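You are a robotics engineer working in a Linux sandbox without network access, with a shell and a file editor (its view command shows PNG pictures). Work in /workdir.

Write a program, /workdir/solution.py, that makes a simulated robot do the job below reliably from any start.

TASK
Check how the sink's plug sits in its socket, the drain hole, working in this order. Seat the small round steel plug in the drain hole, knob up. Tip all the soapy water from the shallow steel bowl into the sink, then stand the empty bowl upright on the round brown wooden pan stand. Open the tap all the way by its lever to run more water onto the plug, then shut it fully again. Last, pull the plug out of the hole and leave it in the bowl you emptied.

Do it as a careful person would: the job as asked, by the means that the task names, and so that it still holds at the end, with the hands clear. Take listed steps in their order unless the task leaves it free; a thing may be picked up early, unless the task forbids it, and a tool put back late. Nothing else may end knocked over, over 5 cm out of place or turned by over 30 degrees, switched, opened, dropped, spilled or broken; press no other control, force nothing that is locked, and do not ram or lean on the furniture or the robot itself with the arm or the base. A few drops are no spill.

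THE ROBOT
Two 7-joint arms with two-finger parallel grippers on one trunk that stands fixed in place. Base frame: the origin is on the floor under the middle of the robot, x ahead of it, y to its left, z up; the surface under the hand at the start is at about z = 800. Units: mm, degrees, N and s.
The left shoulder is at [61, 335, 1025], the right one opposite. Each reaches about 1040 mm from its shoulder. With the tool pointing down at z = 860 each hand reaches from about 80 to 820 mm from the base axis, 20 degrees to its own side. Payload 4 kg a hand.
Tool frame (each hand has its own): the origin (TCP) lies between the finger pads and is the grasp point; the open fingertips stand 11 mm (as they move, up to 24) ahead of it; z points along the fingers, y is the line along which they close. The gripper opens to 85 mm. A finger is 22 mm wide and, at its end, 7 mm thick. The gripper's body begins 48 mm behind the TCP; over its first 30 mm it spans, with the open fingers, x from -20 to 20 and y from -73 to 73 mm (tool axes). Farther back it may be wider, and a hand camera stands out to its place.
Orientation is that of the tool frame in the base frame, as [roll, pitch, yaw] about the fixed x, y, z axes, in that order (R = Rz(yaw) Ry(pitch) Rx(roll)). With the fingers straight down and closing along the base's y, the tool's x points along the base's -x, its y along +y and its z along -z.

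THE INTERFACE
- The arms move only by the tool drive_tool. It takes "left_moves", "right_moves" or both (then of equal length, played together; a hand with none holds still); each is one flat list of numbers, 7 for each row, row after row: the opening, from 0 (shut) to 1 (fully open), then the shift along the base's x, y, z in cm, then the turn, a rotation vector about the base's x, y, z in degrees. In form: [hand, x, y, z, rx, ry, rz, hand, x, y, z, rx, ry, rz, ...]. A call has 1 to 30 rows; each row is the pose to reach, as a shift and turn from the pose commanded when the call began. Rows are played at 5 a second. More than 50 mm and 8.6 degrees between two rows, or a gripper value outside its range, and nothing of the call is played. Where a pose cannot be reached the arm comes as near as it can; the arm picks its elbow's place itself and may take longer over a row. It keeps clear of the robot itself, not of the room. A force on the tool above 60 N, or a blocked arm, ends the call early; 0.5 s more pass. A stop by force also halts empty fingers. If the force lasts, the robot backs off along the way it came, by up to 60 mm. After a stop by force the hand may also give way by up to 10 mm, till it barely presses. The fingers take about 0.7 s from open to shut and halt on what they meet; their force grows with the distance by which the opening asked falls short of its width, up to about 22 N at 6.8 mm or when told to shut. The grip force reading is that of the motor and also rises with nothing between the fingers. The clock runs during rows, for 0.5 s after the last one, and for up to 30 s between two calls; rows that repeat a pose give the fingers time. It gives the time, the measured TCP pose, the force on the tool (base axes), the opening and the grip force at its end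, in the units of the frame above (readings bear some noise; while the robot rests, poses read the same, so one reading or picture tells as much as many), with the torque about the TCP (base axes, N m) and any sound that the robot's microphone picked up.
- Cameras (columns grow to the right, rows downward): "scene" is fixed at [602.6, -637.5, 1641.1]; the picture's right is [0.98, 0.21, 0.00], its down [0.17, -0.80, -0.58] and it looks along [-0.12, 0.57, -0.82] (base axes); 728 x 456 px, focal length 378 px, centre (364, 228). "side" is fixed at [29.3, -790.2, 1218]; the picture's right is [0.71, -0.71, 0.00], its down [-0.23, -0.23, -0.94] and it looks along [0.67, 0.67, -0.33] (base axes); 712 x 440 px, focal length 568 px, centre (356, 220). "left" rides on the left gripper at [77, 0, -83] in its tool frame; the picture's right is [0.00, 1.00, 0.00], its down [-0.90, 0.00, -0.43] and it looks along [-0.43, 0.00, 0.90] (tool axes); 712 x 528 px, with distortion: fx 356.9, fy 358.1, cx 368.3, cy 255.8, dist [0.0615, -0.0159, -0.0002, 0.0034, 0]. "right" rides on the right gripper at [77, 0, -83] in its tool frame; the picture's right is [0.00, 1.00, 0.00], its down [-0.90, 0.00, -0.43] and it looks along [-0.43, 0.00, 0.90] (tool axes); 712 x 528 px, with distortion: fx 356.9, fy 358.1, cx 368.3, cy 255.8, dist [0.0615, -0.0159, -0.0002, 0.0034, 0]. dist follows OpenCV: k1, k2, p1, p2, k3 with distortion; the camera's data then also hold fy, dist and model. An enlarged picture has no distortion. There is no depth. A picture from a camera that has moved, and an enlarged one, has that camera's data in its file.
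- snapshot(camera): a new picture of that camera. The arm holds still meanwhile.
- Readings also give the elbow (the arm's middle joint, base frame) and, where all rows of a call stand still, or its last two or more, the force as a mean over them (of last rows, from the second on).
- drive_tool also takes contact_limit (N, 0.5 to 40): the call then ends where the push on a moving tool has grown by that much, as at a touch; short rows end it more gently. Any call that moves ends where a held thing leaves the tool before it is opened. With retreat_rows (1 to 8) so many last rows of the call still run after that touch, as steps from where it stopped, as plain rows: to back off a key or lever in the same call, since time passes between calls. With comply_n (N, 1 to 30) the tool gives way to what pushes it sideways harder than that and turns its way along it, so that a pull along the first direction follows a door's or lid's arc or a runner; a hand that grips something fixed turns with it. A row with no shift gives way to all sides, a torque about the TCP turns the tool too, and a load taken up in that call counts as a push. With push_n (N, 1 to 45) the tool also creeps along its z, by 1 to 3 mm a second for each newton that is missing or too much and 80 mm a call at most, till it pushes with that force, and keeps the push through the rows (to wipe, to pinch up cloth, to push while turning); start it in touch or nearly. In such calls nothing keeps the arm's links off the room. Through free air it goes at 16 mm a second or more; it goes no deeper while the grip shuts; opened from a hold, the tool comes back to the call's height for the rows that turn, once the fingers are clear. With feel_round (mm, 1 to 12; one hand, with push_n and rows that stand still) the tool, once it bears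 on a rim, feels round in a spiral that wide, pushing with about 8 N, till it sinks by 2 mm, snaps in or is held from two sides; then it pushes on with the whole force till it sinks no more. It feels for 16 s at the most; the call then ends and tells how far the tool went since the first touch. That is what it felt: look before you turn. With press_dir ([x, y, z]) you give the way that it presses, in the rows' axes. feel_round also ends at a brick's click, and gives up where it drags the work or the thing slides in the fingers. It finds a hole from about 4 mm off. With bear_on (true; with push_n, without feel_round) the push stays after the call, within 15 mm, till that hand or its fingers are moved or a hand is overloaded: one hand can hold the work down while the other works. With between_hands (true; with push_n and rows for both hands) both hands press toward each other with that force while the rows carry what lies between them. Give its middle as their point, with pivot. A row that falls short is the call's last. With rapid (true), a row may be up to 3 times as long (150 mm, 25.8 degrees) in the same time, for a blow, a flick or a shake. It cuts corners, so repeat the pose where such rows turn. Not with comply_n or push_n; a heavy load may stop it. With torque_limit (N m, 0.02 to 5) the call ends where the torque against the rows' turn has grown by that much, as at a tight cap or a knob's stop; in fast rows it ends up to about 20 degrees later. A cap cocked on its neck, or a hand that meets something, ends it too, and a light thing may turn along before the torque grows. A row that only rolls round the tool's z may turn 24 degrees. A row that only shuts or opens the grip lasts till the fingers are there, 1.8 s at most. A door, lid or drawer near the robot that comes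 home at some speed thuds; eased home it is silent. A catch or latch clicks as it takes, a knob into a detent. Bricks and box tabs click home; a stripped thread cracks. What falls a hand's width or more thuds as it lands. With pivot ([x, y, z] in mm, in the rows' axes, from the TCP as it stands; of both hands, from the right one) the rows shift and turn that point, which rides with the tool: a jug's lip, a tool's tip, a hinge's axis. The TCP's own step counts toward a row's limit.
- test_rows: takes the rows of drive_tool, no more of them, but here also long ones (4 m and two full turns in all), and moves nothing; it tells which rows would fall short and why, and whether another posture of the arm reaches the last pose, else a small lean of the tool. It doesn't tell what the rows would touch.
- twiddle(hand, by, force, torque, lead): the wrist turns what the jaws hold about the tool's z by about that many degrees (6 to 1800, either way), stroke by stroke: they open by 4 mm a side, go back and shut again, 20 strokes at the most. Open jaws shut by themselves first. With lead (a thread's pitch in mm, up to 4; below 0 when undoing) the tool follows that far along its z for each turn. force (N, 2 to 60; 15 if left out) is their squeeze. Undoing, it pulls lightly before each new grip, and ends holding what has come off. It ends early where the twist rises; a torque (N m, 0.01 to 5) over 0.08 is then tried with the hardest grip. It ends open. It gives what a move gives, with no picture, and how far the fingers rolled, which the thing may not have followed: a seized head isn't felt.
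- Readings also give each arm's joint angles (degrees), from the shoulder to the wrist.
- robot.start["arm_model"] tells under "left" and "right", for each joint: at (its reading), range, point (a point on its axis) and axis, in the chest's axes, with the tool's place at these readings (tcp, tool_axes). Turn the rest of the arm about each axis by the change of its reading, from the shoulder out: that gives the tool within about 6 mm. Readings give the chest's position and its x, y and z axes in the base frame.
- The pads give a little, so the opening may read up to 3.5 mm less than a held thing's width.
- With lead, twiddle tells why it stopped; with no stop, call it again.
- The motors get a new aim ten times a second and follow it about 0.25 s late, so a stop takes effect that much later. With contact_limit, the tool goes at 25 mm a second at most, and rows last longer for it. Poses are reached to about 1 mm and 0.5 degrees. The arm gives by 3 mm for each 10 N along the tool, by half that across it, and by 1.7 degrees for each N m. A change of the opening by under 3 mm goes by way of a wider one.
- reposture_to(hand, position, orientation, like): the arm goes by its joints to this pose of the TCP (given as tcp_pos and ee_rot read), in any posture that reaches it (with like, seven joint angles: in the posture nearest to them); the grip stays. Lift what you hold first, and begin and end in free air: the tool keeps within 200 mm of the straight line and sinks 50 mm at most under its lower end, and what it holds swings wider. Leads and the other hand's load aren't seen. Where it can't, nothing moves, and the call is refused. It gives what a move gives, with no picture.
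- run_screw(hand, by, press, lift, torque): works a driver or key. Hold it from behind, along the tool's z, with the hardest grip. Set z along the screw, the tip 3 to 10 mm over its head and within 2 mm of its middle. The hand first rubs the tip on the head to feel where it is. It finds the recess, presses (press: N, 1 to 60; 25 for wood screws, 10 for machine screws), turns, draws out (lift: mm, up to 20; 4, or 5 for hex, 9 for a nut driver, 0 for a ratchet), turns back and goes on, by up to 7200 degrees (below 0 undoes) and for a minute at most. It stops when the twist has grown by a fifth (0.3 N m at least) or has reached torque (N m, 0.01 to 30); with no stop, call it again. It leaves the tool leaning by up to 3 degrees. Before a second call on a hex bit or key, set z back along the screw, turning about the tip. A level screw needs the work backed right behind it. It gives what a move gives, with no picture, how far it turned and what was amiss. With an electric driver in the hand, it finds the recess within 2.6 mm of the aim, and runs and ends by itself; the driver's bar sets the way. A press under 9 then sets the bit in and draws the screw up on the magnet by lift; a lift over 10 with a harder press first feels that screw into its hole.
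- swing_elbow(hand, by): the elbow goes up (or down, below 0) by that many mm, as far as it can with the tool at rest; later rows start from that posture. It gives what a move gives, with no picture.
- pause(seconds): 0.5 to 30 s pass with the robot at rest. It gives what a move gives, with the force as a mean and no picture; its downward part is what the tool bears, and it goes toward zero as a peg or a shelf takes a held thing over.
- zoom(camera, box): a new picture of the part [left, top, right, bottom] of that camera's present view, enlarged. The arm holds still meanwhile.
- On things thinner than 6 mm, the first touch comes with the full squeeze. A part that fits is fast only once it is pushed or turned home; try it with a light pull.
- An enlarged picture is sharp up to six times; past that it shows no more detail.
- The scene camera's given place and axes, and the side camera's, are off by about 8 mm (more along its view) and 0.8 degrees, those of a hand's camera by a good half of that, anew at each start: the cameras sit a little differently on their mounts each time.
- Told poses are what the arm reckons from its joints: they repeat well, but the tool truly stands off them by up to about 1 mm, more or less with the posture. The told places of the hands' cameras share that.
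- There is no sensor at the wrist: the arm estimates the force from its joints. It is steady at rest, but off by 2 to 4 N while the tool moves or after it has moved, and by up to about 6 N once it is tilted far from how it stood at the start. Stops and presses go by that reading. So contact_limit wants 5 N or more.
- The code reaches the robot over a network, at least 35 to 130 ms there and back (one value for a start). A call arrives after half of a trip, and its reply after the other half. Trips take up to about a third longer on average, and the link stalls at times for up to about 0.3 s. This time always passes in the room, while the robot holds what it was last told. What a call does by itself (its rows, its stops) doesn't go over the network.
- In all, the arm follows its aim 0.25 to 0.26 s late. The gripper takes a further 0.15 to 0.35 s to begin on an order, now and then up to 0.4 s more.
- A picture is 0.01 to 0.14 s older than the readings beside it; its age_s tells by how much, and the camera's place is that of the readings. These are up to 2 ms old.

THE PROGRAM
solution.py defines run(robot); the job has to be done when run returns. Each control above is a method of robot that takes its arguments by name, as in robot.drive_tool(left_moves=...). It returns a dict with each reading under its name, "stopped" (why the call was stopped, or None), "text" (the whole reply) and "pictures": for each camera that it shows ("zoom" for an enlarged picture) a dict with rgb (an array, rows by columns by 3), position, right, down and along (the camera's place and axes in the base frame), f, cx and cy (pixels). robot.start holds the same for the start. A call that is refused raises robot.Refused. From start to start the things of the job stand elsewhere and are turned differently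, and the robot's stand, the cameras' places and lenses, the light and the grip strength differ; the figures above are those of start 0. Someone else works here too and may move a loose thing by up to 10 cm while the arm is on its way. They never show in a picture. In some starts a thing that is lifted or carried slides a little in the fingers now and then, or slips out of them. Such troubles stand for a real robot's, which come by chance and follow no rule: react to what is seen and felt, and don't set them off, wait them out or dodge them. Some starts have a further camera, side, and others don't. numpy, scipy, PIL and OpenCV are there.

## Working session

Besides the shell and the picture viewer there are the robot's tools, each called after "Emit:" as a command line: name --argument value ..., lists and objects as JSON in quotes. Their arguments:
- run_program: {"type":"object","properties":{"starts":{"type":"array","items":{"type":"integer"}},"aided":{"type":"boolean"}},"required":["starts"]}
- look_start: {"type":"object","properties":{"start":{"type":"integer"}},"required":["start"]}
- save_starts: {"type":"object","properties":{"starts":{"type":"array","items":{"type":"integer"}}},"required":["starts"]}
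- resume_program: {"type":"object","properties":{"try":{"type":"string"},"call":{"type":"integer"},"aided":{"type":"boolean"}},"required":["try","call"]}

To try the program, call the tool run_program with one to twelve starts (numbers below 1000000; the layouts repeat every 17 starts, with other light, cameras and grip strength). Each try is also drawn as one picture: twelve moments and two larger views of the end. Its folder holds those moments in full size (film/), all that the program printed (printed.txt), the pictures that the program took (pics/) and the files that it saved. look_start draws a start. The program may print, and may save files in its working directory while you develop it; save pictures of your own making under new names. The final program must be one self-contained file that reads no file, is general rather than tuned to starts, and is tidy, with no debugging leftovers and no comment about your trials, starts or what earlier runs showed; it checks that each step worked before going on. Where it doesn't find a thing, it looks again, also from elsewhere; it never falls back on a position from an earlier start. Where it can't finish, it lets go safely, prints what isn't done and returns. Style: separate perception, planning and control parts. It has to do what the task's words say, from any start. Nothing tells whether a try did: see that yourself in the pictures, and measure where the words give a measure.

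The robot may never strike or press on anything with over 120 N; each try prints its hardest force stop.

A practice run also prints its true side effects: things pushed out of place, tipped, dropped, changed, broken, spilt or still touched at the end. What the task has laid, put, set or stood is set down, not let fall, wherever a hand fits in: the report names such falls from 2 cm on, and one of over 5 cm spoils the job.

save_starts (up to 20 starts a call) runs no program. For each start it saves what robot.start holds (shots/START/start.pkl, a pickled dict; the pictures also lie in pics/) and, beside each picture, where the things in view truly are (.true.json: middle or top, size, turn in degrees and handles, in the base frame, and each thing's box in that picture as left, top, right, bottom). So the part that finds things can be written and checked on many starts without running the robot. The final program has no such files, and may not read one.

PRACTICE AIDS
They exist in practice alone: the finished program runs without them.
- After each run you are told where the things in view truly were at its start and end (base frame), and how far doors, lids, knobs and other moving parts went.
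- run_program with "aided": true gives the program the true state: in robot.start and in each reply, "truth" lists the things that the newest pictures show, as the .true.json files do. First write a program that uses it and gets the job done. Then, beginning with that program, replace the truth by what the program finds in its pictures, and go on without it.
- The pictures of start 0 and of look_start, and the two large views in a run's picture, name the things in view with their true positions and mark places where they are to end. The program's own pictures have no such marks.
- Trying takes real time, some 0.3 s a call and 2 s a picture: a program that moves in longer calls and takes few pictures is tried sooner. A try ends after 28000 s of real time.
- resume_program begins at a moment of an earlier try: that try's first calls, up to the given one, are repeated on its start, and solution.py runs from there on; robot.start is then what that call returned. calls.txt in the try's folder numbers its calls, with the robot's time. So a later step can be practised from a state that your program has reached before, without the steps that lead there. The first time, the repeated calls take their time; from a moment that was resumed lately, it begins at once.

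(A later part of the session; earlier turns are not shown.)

Emit:
run_program --starts '[136,137,138,139,140,141,142,143,144,145,146,147]'

```text
start 136: the program ran to its end; ended at 285 s after 136 calls; force stops 0; side effects: none; picture: runs/043_start136/film.png
truly, at the start (base frame, mm): plug middle [605.0, 317.0, 813.0], turned -127.0 degrees; kitchen sink plug hole top [623.0, 0.0, 630.0], turned -90.0 degrees; steel bowl of soapy water middle [480.0, -390.0, 829.0], turned 43.0 degrees; sink bowl middle [594.0, 0.0, 642.0], turned -90.0 degrees; wooden pan stand middle [739.0, -367.0, 807.0], turned 80.0 degrees; tap lever middle [828.0, -60.0, 872.0], turned to 0.0 degrees (shut 0.0, open 40.0); tap spout middle [750.0, 0.0, 1072.0], turned to 0.0 degrees (shut 0.0, open 60.0)
truly, at the end (base frame, mm): plug middle [738.0, -366.0, 830.0], turned 169.0 degrees; kitchen sink plug hole top [623.0, 0.0, 630.0], turned -90.0 degrees; steel bowl of soapy water middle [739.0, -366.0, 842.0], turned -12.0 degrees; sink bowl middle [594.0, 0.0, 642.0], turned -90.0 degrees; wooden pan stand middle [739.0, -367.0, 807.0], turned 80.0 degrees; tap lever middle [828.0, -60.0, 872.0], turned to -0.0 degrees (shut 0.0, open 40.0); tap spout middle [750.0, 0.0, 1072.0], turned to -0.0 degrees (shut 0.0, open 60.0); washing-up liquid middle [875.0, 390.0, 912.0], turned -90.0 degrees
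truly, parts that move: tap lever turns from 0 (shut) to 40 (open) degrees: 0 at the start, 0 to 39.9 on the way, -0 at the end; tap spout turns from 0 (shut) to 60 (open) degrees: 0 at the start, 0 to 0 on the way, -0 at the end; kitchen scale tare button slides from 0 (shut) to 2 (open) mm: -0 at the start, -0 to -0 on the way, -0 at the end; dial turns from 0 (shut) to 355 (open) degrees: 0 at the start, 0 to 0 on the way, 0 at the end
The job is done.

start 137: the program ran to its end; ended at 430 s after 214 calls; force stops 0; side effects: none; picture: runs/043_start137/film.png
truly, at the start (base frame, mm): plug middle [295.0, 402.0, 813.0], turned -4.0 degrees; kitchen sink plug hole top [573.0, 0.0, 630.0], turned -90.0 degrees; steel bowl of soapy water middle [331.0, -368.0, 829.0], turned 125.0 degrees; sink bowl middle [544.0, 0.0, 642.0], turned -90.0 degrees; wooden pan stand middle [684.0, -406.0, 807.0], turned 11.0 degrees; tap lever middle [778.0, -60.0, 872.0], turned to 0.0 degrees (shut 0.0, open 40.0); tap spout middle [700.0, 0.0, 1072.0], turned to 0.0 degrees (shut 0.0, open 60.0)
truly, at the end (base frame, mm): plug middle [688.0, -404.0, 830.0], turned -135.0 degrees; kitchen sink plug hole top [573.0, 0.0, 630.0], turned -90.0 degrees; steel bowl of soapy water middle [689.0, -404.0, 842.0], turned 26.0 degrees; sink bowl middle [544.0, 0.0, 642.0], turned -90.0 degrees; wooden pan stand middle [684.0, -406.0, 806.0], turned 11.0 degrees; tap lever middle [778.0, -60.0, 872.0], turned to -0.0 degrees (shut 0.0, open 40.0); tap spout middle [700.0, 0.0, 1072.0], turned to 0.0 degrees (shut 0.0, open 60.0); washing-up liquid middle [730.0, 442.0, 912.0], turned -90.0 degrees
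truly, parts that move: tap lever turns from 0 (shut) to 40 (open) degrees: 0 at the start, 0 to 40 on the way, -0 at the end; tap spout turns from 0 (shut) to 60 (open) degrees: 0 at the start, 0 to 0 on the way, 0 at the end; kitchen scale tare button slides from 0 (shut) to 2 (open) mm: -0 at the start, -0 to -0 on the way, -0 at the end; dial turns from 0 (shut) to 355 (open) degrees: 0 at the start, 0 to 0 on the way, 0 at the end
Trouble in the step 'seat the plug in the drain': the plug slipped out of the fingers
Trouble in the step 'pull the plug and leave it in the bowl': the plug slipped out of the fingers
The job is done.

start 138: the program ran to its end; ended at 328 s after 160 calls; force stops 0; side effects: none; picture: runs/043_start138/film.png
truly, at the start (base frame, mm): plug middle [445.0, 420.0, 813.0], turned -86.0 degrees; kitchen sink plug hole top [623.0, 0.0, 630.0], turned -90.0 degrees; steel bowl of soapy water middle [528.0, -359.0, 829.0], turned -102.0 degrees; sink bowl middle [594.0, 0.0, 642.0], turned -90.0 degrees; wooden pan stand middle [825.0, -363.0, 807.0], turned -169.0 degrees; tap lever middle [828.0, -60.0, 872.0], turned to 0.0 degrees (shut 0.0, open 40.0); tap spout middle [750.0, 0.0, 1072.0], turned to 0.0 degrees (shut 0.0, open 60.0); kitchen scale middle [470.0, -630.0, 809.0], turned -90.0 degrees
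truly, at the end (base frame, mm): plug middle [806.0, -361.0, 830.0], turned -175.0 degrees; kitchen sink plug hole top [623.0, 0.0, 630.0], turned -90.0 degrees; steel bowl of soapy water middle [807.0, -362.0, 842.0], turned -158.0 degrees; sink bowl middle [594.0, 0.0, 642.0], turned -90.0 degrees; wooden pan stand middle [825.0, -363.0, 807.0], turned -169.0 degrees; tap lever middle [828.0, -60.0, 872.0], turned to 0.0 degrees (shut 0.0, open 40.0); tap spout middle [750.0, 0.0, 1072.0], turned to -0.0 degrees (shut 0.0, open 60.0); washing-up liquid middle [780.0, 435.0, 912.0], turned -90.0 degrees
truly, parts that move: tap lever turns from 0 (shut) to 40 (open) degrees: 0 at the start, 0 to 40 on the way, 0 at the end; tap spout turns from 0 (shut) to 60 (open) degrees: 0 at the start, 0 to 0 on the way, -0 at the end; kitchen scale tare button slides from 0 (shut) to 2 (open) mm: -0 at the start, -0 to -0 on the way, -0 at the end; dial turns from 0 (shut) to 355 (open) degrees: 0 at the start, 0 to 0 on the way, 0 at the end
Trouble in the step 'seat the plug in the drain': the plug slipped out of the fingers
The job is done.

start 139: the program ran to its end; ended at 294 s after 136 calls; force stops 0; side effects: none; picture: runs/043_start139/film.png
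truly, at the start (base frame, mm): plug middle [461.0, 455.0, 813.0], turned 117.0 degrees; kitchen sink plug hole top [723.0, 0.0, 630.0], turned -90.0 degrees; steel bowl of soapy water middle [486.0, -415.0, 829.0], turned 95.0 degrees; sink bowl middle [694.0, 0.0, 642.0], turned -90.0 degrees; wooden pan stand middle [704.0, -412.0, 807.0], turned -126.0 degrees; tap lever middle [928.0, -60.0, 872.0], turned to 0.0 degrees (shut 0.0, open 40.0); kitchen scale middle [570.0, -630.0, 809.0], turned -90.0 degrees; kitchen scale tare button middle [484.0, -685.0, 819.0], slid to -0.0 (shut 0.0, open 2.0); tap spout middle [850.0, 0.0, 1072.0], turned to 0.0 degrees (shut 0.0, open 60.0)
truly, at the end (base frame, mm): plug middle [705.0, -410.0, 830.0], turned 37.0 degrees; kitchen sink plug hole top [723.0, 0.0, 630.0], turned -90.0 degrees; steel bowl of soapy water middle [706.0, -411.0, 842.0], turned 41.0 degrees; sink bowl middle [694.0, 0.0, 642.0], turned -90.0 degrees; wooden pan stand middle [704.0, -412.0, 806.0], turned -126.0 degrees; tap lever middle [928.0, -60.0, 872.0], turned to 0.0 degrees (shut 0.0, open 40.0); washing-up liquid middle [825.0, 390.0, 912.0], turned -90.0 degrees; tap spout middle [850.0, 0.0, 1072.0], turned to -0.0 degrees (shut 0.0, open 60.0)
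truly, parts that move: tap lever turns from 0 (shut) to 40 (open) degrees: 0 at the start, 0 to 40 on the way, 0 at the end; kitchen scale tare button slides from 0 (shut) to 2 (open) mm: -0 at the start, -0 to -0 on the way, -0 at the end; tap spout turns from 0 (shut) to 60 (open) degrees: 0 at the start, 0 to 0 on the way, -0 at the end; dial turns from 0 (shut) to 355 (open) degrees: 0 at the start, 0 to 0 on the way, 0 at the end
The job is done.

start 140: the program ran to its end; ended at 329 s after 161 calls; force stops 0; side effects: none; picture: runs/043_start140/film.png
truly, at the start (base frame, mm): plug middle [523.0, 457.0, 813.0], turned -101.0 degrees; kitchen sink plug hole top [723.0, 0.0, 630.0], turned -90.0 degrees; steel bowl of soapy water middle [609.0, -400.0, 829.0], turned -93.0 degrees; sink bowl middle [694.0, 0.0, 642.0], turned -90.0 degrees; wooden pan stand middle [867.0, -385.0, 807.0], turned -69.0 degrees; tap lever middle [928.0, -60.0, 872.0], turned to 0.0 degrees (shut 0.0, open 40.0); tap spout middle [850.0, 0.0, 1072.0], turned to 0.0 degrees (shut 0.0, open 60.0); kitchen scale middle [570.0, -630.0, 809.0], turned -90.0 degrees
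truly, at the end (base frame, mm): plug middle [870.0, -381.0, 830.0], turned -179.0 degrees; kitchen sink plug hole top [723.0, 0.0, 630.0], turned -90.0 degrees; steel bowl of soapy water middle [867.0, -382.0, 842.0], turned -145.0 degrees; sink bowl middle [694.0, 0.0, 642.0], turned -90.0 degrees; wooden pan stand middle [867.0, -385.0, 807.0], turned -69.0 degrees; tap lever middle [928.0, -60.0, 872.0], turned to -0.0 degrees (shut 0.0, open 40.0); tap spout middle [850.0, 0.0, 1072.0], turned to 0.0 degrees (shut 0.0, open 60.0); washing-up liquid middle [909.0, 390.0, 912.0], turned -90.0 degrees
truly, parts that move: tap lever turns from 0 (shut) to 40 (open) degrees: 0 at the start, 0 to 40 on the way, -0 at the end; tap spout turns from 0 (shut) to 60 (open) degrees: 0 at the start, 0 to 0 on the way, 0 at the end; kitchen scale tare button slides from 0 (shut) to 2 (open) mm: -0 at the start, -0 to -0 on the way, -0 at the end; dial turns from 0 (shut) to 355 (open) degrees: 0 at the start, 0 to 0 on the way, 0 at the end
Trouble in the step 'tip the bowl out and stand it on the pan stand': the bowl no longer hangs free
The job is done.

start 141: the program ran to its end; ended at 349 s after 176 calls; force stops 0; side effects: none; picture: runs/043_start141/film.png
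truly, at the start (base frame, mm): plug middle [610.0, 327.0, 813.0], turned 8.0 degrees; kitchen sink plug hole top [573.0, 0.0, 630.0], turned -90.0 degrees; steel bowl of soapy water middle [352.0, -386.0, 829.0], turned -168.0 degrees; sink bowl middle [544.0, 0.0, 642.0], turned -90.0 degrees; wooden pan stand middle [742.0, -361.0, 807.0], turned -115.0 degrees; tap lever middle [778.0, -60.0, 872.0], turned to 0.0 degrees (shut 0.0, open 40.0); tap spout middle [700.0, 0.0, 1072.0], turned to 0.0 degrees (shut 0.0, open 60.0)
truly, at the end (base frame, mm): plug middle [741.0, -358.0, 830.0], turned -65.0 degrees; kitchen sink plug hole top [573.0, 0.0, 630.0], turned -90.0 degrees; steel bowl of soapy water middle [746.0, -358.0, 842.0], turned 106.0 degrees; sink bowl middle [544.0, 0.0, 642.0], turned -90.0 degrees; wooden pan stand middle [742.0, -361.0, 807.0], turned -115.0 degrees; tap lever middle [778.0, -60.0, 872.0], turned to -0.0 degrees (shut 0.0, open 40.0); tap spout middle [700.0, 0.0, 1072.0], turned to 0.0 degrees (shut 0.0, open 60.0); washing-up liquid middle [770.0, 390.0, 912.0], turned -90.0 degrees
truly, parts that move: tap lever turns from 0 (shut) to 40 (open) degrees: 0 at the start, 0 to 40 on the way, -0 at the end; tap spout turns from 0 (shut) to 60 (open) degrees: 0 at the start, 0 to 0 on the way, 0 at the end; kitchen scale tare button slides from 0 (shut) to 2 (open) mm: -0 at the start, -0 to -0 on the way, -0 at the end; dial turns from 0 (shut) to 355 (open) degrees: 0 at the start, 0 to 0 on the way, 0 at the end; right sink cupboard door turns from 0 (shut) to 94 (open) degrees: 0 at the start, 0 to 0 on the way, 0 at the end
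Trouble in the step 'pull the plug and leave it in the bowl': the fingers missed the plug
The job is done.

start 142: the program ran to its end; ended at 295 s after 142 calls; force stops 0; side effects: none; picture: runs/043_start142/film.png
truly, at the start (base frame, mm): plug middle [458.0, 310.0, 813.0], turned -171.0 degrees; kitchen sink plug hole top [673.0, 0.0, 630.0], turned -90.0 degrees; steel bowl of soapy water middle [450.0, -392.0, 829.0], turned 113.0 degrees; sink bowl middle [644.0, 0.0, 642.0], turned -90.0 degrees; wooden pan stand middle [808.0, -373.0, 807.0], turned -71.0 degrees; tap lever middle [878.0, -60.0, 872.0], turned to 0.0 degrees (shut 0.0, open 40.0); tap spout middle [800.0, 0.0, 1072.0], turned to 0.0 degrees (shut 0.0, open 60.0)
truly, at the end (base frame, mm): plug middle [804.0, -373.0, 830.0], turned 126.0 degrees; kitchen sink plug hole top [673.0, 0.0, 630.0], turned -90.0 degrees; steel bowl of soapy water middle [805.0, -372.0, 842.0], turned 58.0 degrees; sink bowl middle [644.0, 0.0, 642.0], turned -90.0 degrees; wooden pan stand middle [808.0, -373.0, 807.0], turned -71.0 degrees; tap lever middle [878.0, -60.0, 872.0], turned to -0.0 degrees (shut 0.0, open 40.0); washing-up liquid middle [758.0, 390.0, 912.0], turned -90.0 degrees; tap spout middle [800.0, 0.0, 1072.0], turned to 0.0 degrees (shut 0.0, open 60.0)
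truly, parts that move: tap lever turns from 0 (shut) to 40 (open) degrees: 0 at the start, 0 to 40 on the way, -0 at the end; tap spout turns from 0 (shut) to 60 (open) degrees: 0 at the start, 0 to 0 on the way, 0 at the end; kitchen scale tare button slides from 0 (shut) to 2 (open) mm: -0 at the start, -0 to -0 on the way, -0 at the end; dial turns from 0 (shut) to 355 (open) degrees: 0 at the start, 0 to 0 on the way, 0 at the end
The job is done.

start 143: the program ran to its end; ended at 278 s after 139 calls; force stops 0; side effects: none; picture: runs/043_start143/film.png
truly, at the start (base frame, mm): plug middle [533.0, 316.0, 813.0], turned 88.0 degrees; kitchen sink plug hole top [623.0, 0.0, 630.0], turned -90.0 degrees; steel bowl of soapy water middle [480.0, -354.0, 829.0], turned -91.0 degrees; sink bowl middle [594.0, 0.0, 642.0], turned -90.0 degrees; wooden pan stand middle [809.0, -424.0, 807.0], turned -69.0 degrees; tap lever middle [828.0, -60.0, 872.0], turned to 0.0 degrees (shut 0.0, open 40.0); tap spout middle [750.0, 0.0, 1072.0], turned to 0.0 degrees (shut 0.0, open 60.0); kitchen scale middle [470.0, -630.0, 809.0], turned -90.0 degrees
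truly, at the end (base frame, mm): plug middle [803.0, -425.0, 830.0], turned 13.0 degrees; kitchen sink plug hole top [623.0, 0.0, 630.0], turned -90.0 degrees; steel bowl of soapy water middle [805.0, -425.0, 842.0], turned -148.0 degrees; sink bowl middle [594.0, 0.0, 642.0], turned -90.0 degrees; wooden pan stand middle [809.0, -424.0, 807.0], turned -69.0 degrees; tap lever middle [828.0, -60.0, 872.0], turned to 0.0 degrees (shut 0.0, open 40.0); washing-up liquid middle [748.0, 390.0, 912.0], turned -90.0 degrees; tap spout middle [750.0, 0.0, 1072.0], turned to -0.0 degrees (shut 0.0, open 60.0)
truly, parts that move: tap lever turns from 0 (shut) to 40 (open) degrees: 0 at the start, 0 to 40 on the way, 0 at the end; tap spout turns from 0 (shut) to 60 (open) degrees: 0 at the start, 0 to 0 on the way, -0 at the end; kitchen scale tare button slides from 0 (shut) to 2 (open) mm: -0 at the start, -0 to -0 on the way, -0 at the end; dial turns from 0 (shut) to 355 (open) degrees: 0 at the start, 0 to 0 on the way, 0 at the end
The job is done.

start 144: the program ran to its end; ended at 348 s after 172 calls; force stops 0; side effects: none; picture: runs/043_start144/film.png
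truly, at the start (base frame, mm): plug middle [364.0, 405.0, 813.0], turned 160.0 degrees; kitchen sink plug hole top [673.0, 0.0, 630.0], turned -90.0 degrees; steel bowl of soapy water middle [440.0, -408.0, 829.0], turned -113.0 degrees; sink bowl middle [644.0, 0.0, 642.0], turned -90.0 degrees; wooden pan stand middle [669.0, -348.0, 807.0], turned -41.0 degrees; tap lever middle [878.0, -60.0, 872.0], turned to 0.0 degrees (shut 0.0, open 40.0); tap spout middle [800.0, 0.0, 1072.0], turned to 0.0 degrees (shut 0.0, open 60.0)
truly, at the end (base frame, mm): plug middle [672.0, -347.0, 830.0], turned 45.0 degrees; kitchen sink plug hole top [673.0, 0.0, 630.0], turned -90.0 degrees; steel bowl of soapy water middle [671.0, -346.0, 842.0], turned -180.0 degrees; sink bowl middle [644.0, 0.0, 642.0], turned -90.0 degrees; wooden pan stand middle [669.0, -348.0, 806.0], turned -41.0 degrees; tap lever middle [878.0, -60.0, 872.0], turned to -0.0 degrees (shut 0.0, open 40.0); washing-up liquid middle [752.0, 390.0, 912.0], turned -90.0 degrees; tap spout middle [800.0, 0.0, 1072.0], turned to 0.0 degrees (shut 0.0, open 60.0)
truly, parts that move: tap lever turns from 0 (shut) to 40 (open) degrees: 0 at the start, 0 to 40 on the way, -0 at the end; tap spout turns from 0 (shut) to 60 (open) degrees: 0 at the start, 0 to 0 on the way, 0 at the end; kitchen scale tare button slides from 0 (shut) to 2 (open) mm: -0 at the start, -0 to -0 on the way, -0 at the end; dial turns from 0 (shut) to 355 (open) degrees: 0 at the start, 0 to 0 on the way, 0 at the end
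Trouble in the step 'tip the bowl out and stand it on the pan stand': the bowl no longer hangs free
The job is done.

start 145: the program ran to its end; ended at 311 s after 149 calls; force stops 0; side effects: none; picture: runs/043_start145/film.png
truly, at the start (base frame, mm): plug middle [457.0, 386.0, 813.0], turned -2.0 degrees; kitchen sink plug hole top [623.0, 0.0, 630.0], turned -90.0 degrees; steel bowl of soapy water middle [391.0, -397.0, 829.0], turned -100.0 degrees; sink bowl middle [594.0, 0.0, 642.0], turned -90.0 degrees; wooden pan stand middle [679.0, -416.0, 807.0], turned -25.0 degrees; tap lever middle [828.0, -60.0, 872.0], turned to 0.0 degrees (shut 0.0, open 40.0); tap spout middle [750.0, 0.0, 1072.0], turned to 0.0 degrees (shut 0.0, open 60.0)
truly, at the end (base frame, mm): plug middle [680.0, -413.0, 830.0], turned -75.0 degrees; kitchen sink plug hole top [623.0, 0.0, 630.0], turned -90.0 degrees; steel bowl of soapy water middle [681.0, -413.0, 842.0], turned 176.0 degrees; sink bowl middle [594.0, 0.0, 642.0], turned -90.0 degrees; wooden pan stand middle [679.0, -416.0, 806.0], turned -25.0 degrees; tap lever middle [828.0, -60.0, 872.0], turned to -0.0 degrees (shut 0.0, open 40.0); washing-up liquid middle [711.0, 390.0, 912.0], turned -90.0 degrees; tap spout middle [750.0, 0.0, 1072.0], turned to 0.0 degrees (shut 0.0, open 60.0)
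truly, parts that move: tap lever turns from 0 (shut) to 40 (open) degrees: 0 at the start, 0 to 40 on the way, -0 at the end; tap spout turns from 0 (shut) to 60 (open) degrees: 0 at the start, 0 to 0 on the way, 0 at the end; kitchen scale tare button slides from 0 (shut) to 2 (open) mm: -0 at the start, -0 to -0 on the way, -0 at the end; dial turns from 0 (shut) to 355 (open) degrees: 0 at the start, 0 to 0 on the way, 0 at the end
The job is done.

start 146: the program ran to its end; ended at 285 s after 138 calls; force stops 0; side effects: none; picture: runs/043_start146/film.png
truly, at the start (base frame, mm): plug middle [648.0, 378.0, 813.0], turned 135.0 degrees; kitchen sink plug hole top [623.0, 0.0, 630.0], turned -90.0 degrees; steel bowl of soapy water middle [467.0, -398.0, 829.0], turned 10.0 degrees; sink bowl middle [594.0, 0.0, 642.0], turned -90.0 degrees; wooden pan stand middle [706.0, -400.0, 807.0], turned -11.0 degrees; tap lever middle [828.0, -60.0, 872.0], turned to 0.0 degrees (shut 0.0, open 40.0); tap spout middle [750.0, 0.0, 1072.0], turned to 0.0 degrees (shut 0.0, open 60.0)
truly, at the end (base frame, mm): plug middle [702.0, -400.0, 830.0], turned 54.0 degrees; kitchen sink plug hole top [623.0, 0.0, 630.0], turned -90.0 degrees; steel bowl of soapy water middle [705.0, -400.0, 842.0], turned -46.0 degrees; sink bowl middle [594.0, 0.0, 642.0], turned -90.0 degrees; wooden pan stand middle [706.0, -400.0, 806.0], turned -11.0 degrees; tap lever middle [828.0, -60.0, 872.0], turned to -0.0 degrees (shut 0.0, open 40.0); tap spout middle [750.0, 0.0, 1072.0], turned to 0.0 degrees (shut 0.0, open 60.0); washing-up liquid middle [829.0, 390.0, 912.0], turned -90.0 degrees
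truly, parts that move: tap lever turns from 0 (shut) to 40 (open) degrees: 0 at the start, 0 to 40 on the way, -0 at the end; tap spout turns from 0 (shut) to 60 (open) degrees: 0 at the start, 0 to 0 on the way, 0 at the end; kitchen scale tare button slides from 0 (shut) to 2 (open) mm: -0 at the start, -0 to -0 on the way, -0 at the end; dial turns from 0 (shut) to 355 (open) degrees: 0 at the start, 0 to 0 on the way, 0 at the end
The job is done.

start 147: the program ran to its end; ended at 293 s after 141 calls; force stops 0; side effects: none; picture: runs/043_start147/film.png
truly, at the start (base frame, mm): plug middle [587.0, 414.0, 813.0], turned -164.0 degrees; kitchen sink plug hole top [573.0, 0.0, 630.0], turned -90.0 degrees; steel bowl of soapy water middle [389.0, -348.0, 829.0], turned 68.0 degrees; sink bowl middle [544.0, 0.0, 642.0], turned -90.0 degrees; wooden pan stand middle [686.0, -397.0, 807.0], turned 82.0 degrees; tap lever middle [778.0, -60.0, 872.0], turned to 0.0 degrees (shut 0.0, open 40.0); tap spout middle [700.0, 0.0, 1072.0], turned to 0.0 degrees (shut 0.0, open 60.0)
truly, at the end (base frame, mm): plug middle [690.0, -395.0, 830.0], turned 111.0 degrees; kitchen sink plug hole top [573.0, 0.0, 630.0], turned -90.0 degrees; steel bowl of soapy water middle [688.0, -395.0, 842.0], turned -17.0 degrees; sink bowl middle [544.0, 0.0, 642.0], turned -90.0 degrees; wooden pan stand middle [686.0, -397.0, 806.0], turned 82.0 degrees; tap lever middle [778.0, -60.0, 872.0], turned to -0.0 degrees (shut 0.0, open 40.0); tap spout middle [700.0, 0.0, 1072.0], turned to -0.0 degrees (shut 0.0, open 60.0); washing-up liquid middle [821.0, 390.0, 912.0], turned -90.0 degrees
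truly, parts that move: tap lever turns from 0 (shut) to 40 (open) degrees: 0 at the start, 0 to 40 on the way, -0 at the end; tap spout turns from 0 (shut) to 60 (open) degrees: 0 at the start, 0 to 0 on the way, -0 at the end; kitchen scale tare button slides from 0 (shut) to 2 (open) mm: -0 at the start, -0 to -0 on the way, -0 at the end; dial turns from 0 (shut) to 355 (open) degrees: 0 at the start, 0 to 0 on the way, 0 at the end
The job is done.
```

```bash
cd /workdir && md5sum solution.py && wc -l solution.py && ls runs | tail -15
```

```text
fad4a39dcc7b5e5b50c3023422d4032a  solution.py
1659 solution.py
042_start12
042_start15
042_start8
043_start136
043_start137
043_start138
043_start139
043_start140
043_start141
043_start142
043_start143
043_start144
043_start145
043_start146
043_start147
```

View /workdir/runs/043_start144/film.png

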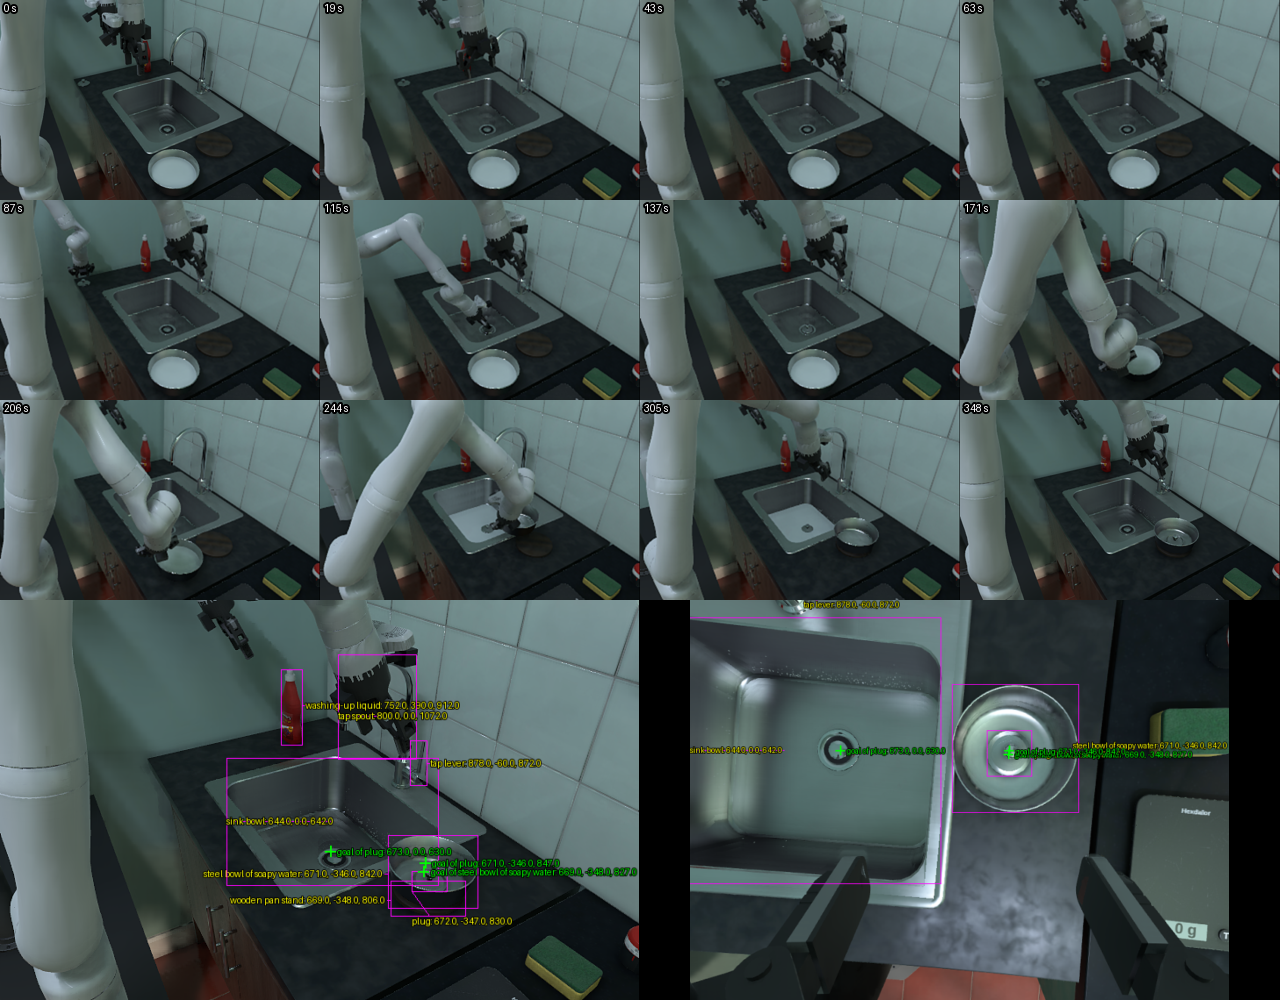

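Emit:
run_program --starts '[148,149,150,151,152]'

```text
start 148: the program ran to its end; ended at 290 s after 137 calls; force stops 0; side effects: none; picture: runs/044_start148/film.png
truly, at the start (base frame, mm): plug middle [508.0, 304.0, 813.0], turned -12.0 degrees; kitchen sink plug hole top [623.0, 0.0, 630.0], turned -90.0 degrees; steel bowl of soapy water middle [441.0, -362.0, 829.0], turned 9.0 degrees; sink bowl middle [594.0, 0.0, 642.0], turned -90.0 degrees; wooden pan stand middle [682.0, -425.0, 807.0], turned 7.0 degrees; tap lever middle [828.0, -60.0, 872.0], turned to 0.0 degrees (shut 0.0, open 40.0); tap spout middle [750.0, 0.0, 1072.0], turned to 0.0 degrees (shut 0.0, open 60.0); kitchen scale middle [470.0, -630.0, 809.0], turned -90.0 degrees
truly, at the end (base frame, mm): plug middle [680.0, -422.0, 830.0], turned -64.0 degrees; kitchen sink plug hole top [623.0, 0.0, 630.0], turned -90.0 degrees; steel bowl of soapy water middle [682.0, -423.0, 842.0], turned -61.0 degrees; sink bowl middle [594.0, 0.0, 642.0], turned -90.0 degrees; wooden pan stand middle [682.0, -425.0, 806.0], turned 7.0 degrees; tap lever middle [828.0, -60.0, 872.0], turned to -0.0 degrees (shut 0.0, open 40.0); tap spout middle [750.0, 0.0, 1072.0], turned to -0.0 degrees (shut 0.0, open 60.0); washing-up liquid middle [830.0, 390.0, 912.0], turned -90.0 degrees
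truly, parts that move: tap lever turns from 0 (shut) to 40 (open) degrees: 0 at the start, 0 to 40 on the way, -0 at the end; tap spout turns from 0 (shut) to 60 (open) degrees: 0 at the start, 0 to 0 on the way, -0 at the end; kitchen scale tare button slides from 0 (shut) to 2 (open) mm: -0 at the start, -0 to -0 on the way, -0 at the end; dial turns from 0 (shut) to 355 (open) degrees: 0 at the start, 0 to 0 on the way, 0 at the end
The job is done.

start 149: the program ran to its end; ended at 1188 s after 621 calls; force stops 0; side effects: sink sink drain1 plug tipped; sink sink drain1 plug was dropped, not set down; picture: runs/044_start149/film.png
truly, at the start (base frame, mm): plug middle [621.0, 410.0, 813.0], turned -129.0 degrees; kitchen sink plug hole top [623.0, 0.0, 630.0], turned -90.0 degrees; steel bowl of soapy water middle [466.0, -361.0, 829.0], turned 77.0 degrees; sink bowl middle [594.0, 0.0, 642.0], turned -90.0 degrees; wooden pan stand middle [733.0, -393.0, 807.0], turned -164.0 degrees; tap lever middle [828.0, -60.0, 872.0], turned to 0.0 degrees (shut 0.0, open 40.0); tap spout middle [750.0, 0.0, 1072.0], turned to 0.0 degrees (shut 0.0, open 60.0); kitchen scale middle [470.0, -630.0, 809.0], turned -90.0 degrees
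truly, at the end (base frame, mm): plug middle [561.0, 6.0, 647.0], turned -156.0 degrees; kitchen sink plug hole top [623.0, 0.0, 630.0], turned -90.0 degrees; steel bowl of soapy water middle [734.0, -390.0, 842.0], turned 22.0 degrees; sink bowl middle [594.0, 0.0, 642.0], turned -90.0 degrees; wooden pan stand middle [733.0, -393.0, 807.0], turned -164.0 degrees; tap lever middle [828.0, -60.0, 872.0], turned to -0.0 degrees (shut 0.0, open 40.0); tap spout middle [750.0, 0.0, 1072.0], turned to -0.0 degrees (shut 0.0, open 60.0); washing-up liquid middle [780.0, 440.0, 912.0], turned -90.0 degrees
truly, parts that move: tap lever turns from 0 (shut) to 40 (open) degrees: 0 at the start, 0 to 40 on the way, -0 at the end; tap spout turns from 0 (shut) to 60 (open) degrees: 0 at the start, 0 to 0 on the way, -0 at the end; kitchen scale tare button slides from 0 (shut) to 2 (open) mm: -0 at the start, -0 to -0 on the way, -0 at the end; dial turns from 0 (shut) to 355 (open) degrees: 0 at the start, 0 to 0 on the way, 0 at the end
Trouble in the step 'pull the plug and leave it in the bowl': the plug slipped out of the fingers
Trouble in the step 'pull the plug and leave it in the bowl': the plug is no longer where it was
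Trouble in the step 'pull the plug and leave it in the bowl': the plug is no longer where it was
Trouble in the step 'pull the plug and leave it in the bowl': the plug is no longer where it was
Trouble in the step 'pull the plug and leave it in the bowl': the plug is no longer where it was
Trouble in the step 'pull the plug and leave it in the bowl': the plug is no longer where it was
Trouble in the step 'pull the plug and leave it in the bowl': the plug is no longer where it was
Trouble in the step 'pull the plug and leave it in the bowl': the plug is nowhere to be seen
Not done: pull the plug and leave it in the bowl; leave the bowl on the pan stand, the hands clear

start 150: the program ran to its end; ended at 282 s after 134 calls; force stops 0; side effects: none; picture: runs/044_start150/film.png
truly, at the start (base frame, mm): plug middle [423.0, 407.0, 813.0], turned 6.0 degrees; kitchen sink plug hole top [723.0, 0.0, 630.0], turned -90.0 degrees; steel bowl of soapy water middle [465.0, -361.0, 829.0], turned -111.0 degrees; sink bowl middle [694.0, 0.0, 642.0], turned -90.0 degrees; wooden pan stand middle [743.0, -348.0, 807.0], turned 153.0 degrees; tap lever middle [928.0, -60.0, 872.0], turned to 0.0 degrees (shut 0.0, open 40.0); tap spout middle [850.0, 0.0, 1072.0], turned to 0.0 degrees (shut 0.0, open 60.0)
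truly, at the end (base frame, mm): plug middle [742.0, -347.0, 830.0], turned -84.0 degrees; kitchen sink plug hole top [723.0, 0.0, 630.0], turned -90.0 degrees; steel bowl of soapy water middle [741.0, -347.0, 842.0], turned -167.0 degrees; sink bowl middle [694.0, 0.0, 642.0], turned -90.0 degrees; wooden pan stand middle [743.0, -348.0, 806.0], turned 153.0 degrees; tap lever middle [928.0, -60.0, 872.0], turned to 0.1 degrees (shut 0.0, open 40.0); washing-up liquid middle [880.0, 353.0, 912.0], turned -90.0 degrees; tap spout middle [850.0, 0.0, 1072.0], turned to 0.0 degrees (shut 0.0, open 60.0)
truly, parts that move: tap lever turns from 0 (shut) to 40 (open) degrees: 0 at the start, 0 to 40 on the way, 0.1 at the end; tap spout turns from 0 (shut) to 60 (open) degrees: 0 at the start, 0 to 0 on the way, 0 at the end; kitchen scale tare button slides from 0 (shut) to 2 (open) mm: -0 at the start, -0 to -0 on the way, -0 at the end
The job is done.

start 151: the program ran to its end; ended at 281 s after 134 calls; force stops 0; side effects: none; picture: runs/044_start151/film.png
truly, at the start (base frame, mm): plug middle [525.0, 388.0, 813.0], turned 56.0 degrees; kitchen sink plug hole top [673.0, 0.0, 630.0], turned -90.0 degrees; steel bowl of soapy water middle [438.0, -353.0, 829.0], turned 44.0 degrees; sink bowl middle [644.0, 0.0, 642.0], turned -90.0 degrees; wooden pan stand middle [682.0, -381.0, 807.0], turned -146.0 degrees; tap lever middle [878.0, -60.0, 872.0], turned to 0.0 degrees (shut 0.0, open 40.0)
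truly, at the end (base frame, mm): plug middle [683.0, -380.0, 830.0], turned -38.0 degrees; kitchen sink plug hole top [673.0, 0.0, 630.0], turned -90.0 degrees; steel bowl of soapy water middle [683.0, -379.0, 842.0], turned -24.0 degrees; sink bowl middle [644.0, 0.0, 642.0], turned -90.0 degrees; wooden pan stand middle [682.0, -381.0, 806.0], turned -146.0 degrees; tap lever middle [878.0, -60.0, 872.0], turned to -0.0 degrees (shut 0.0, open 40.0); tap spout middle [800.0, 0.0, 1072.0], turned to -0.0 degrees (shut 0.0, open 60.0); washing-up liquid middle [830.0, 434.0, 912.0], turned -90.0 degrees
truly, parts that move: tap lever turns from 0 (shut) to 40 (open) degrees: 0 at the start, 0 to 40 on the way, -0 at the end; tap spout turns from 0 (shut) to 60 (open) degrees: 0 at the start, 0 to 0 on the way, -0 at the end; kitchen scale tare button slides from 0 (shut) to 2 (open) mm: -0 at the start, -0 to -0 on the way, -0 at the end; dial turns from 0 (shut) to 355 (open) degrees: 0 at the start, 0 to 0 on the way, 0 at the end
The job is done.

start 152: the program ran to its end; ended at 291 s after 140 calls; force stops 0; side effects: none; picture: runs/044_start152/film.png
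truly, at the start (base frame, mm): plug middle [392.0, 357.0, 813.0], turned 161.0 degrees; kitchen sink plug hole top [623.0, 0.0, 630.0], turned -90.0 degrees; steel bowl of soapy water middle [411.0, -404.0, 829.0], turned 169.0 degrees; sink bowl middle [594.0, 0.0, 642.0], turned -90.0 degrees; wooden pan stand middle [747.0, -354.0, 807.0], turned 152.0 degrees; tap lever middle [828.0, -60.0, 872.0], turned to 0.0 degrees (shut 0.0, open 40.0); tap spout middle [750.0, 0.0, 1072.0], turned to 0.0 degrees (shut 0.0, open 60.0)
truly, at the end (base frame, mm): plug middle [743.0, -353.0, 830.0], turned 72.0 degrees; kitchen sink plug hole top [623.0, 0.0, 630.0], turned -90.0 degrees; steel bowl of soapy water middle [744.0, -353.0, 842.0], turned 99.0 degrees; sink bowl middle [594.0, 0.0, 642.0], turned -90.0 degrees; wooden pan stand middle [747.0, -354.0, 806.0], turned 152.0 degrees; tap lever middle [828.0, -60.0, 872.0], turned to -0.0 degrees (shut 0.0, open 40.0); washing-up liquid middle [718.0, 390.0, 912.0], turned -90.0 degrees; tap spout middle [750.0, 0.0, 1072.0], turned to -0.0 degrees (shut 0.0, open 60.0)
truly, parts that move: tap lever turns from 0 (shut) to 40 (open) degrees: 0 at the start, 0 to 40 on the way, -0 at the end; tap spout turns from 0 (shut) to 60 (open) degrees: 0 at the start, 0 to 0 on the way, -0 at the end; dial turns from 0 (shut) to 355 (open) degrees: 0 at the start, 0 to 0 on the way, 0 at the end
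The job is done.
```

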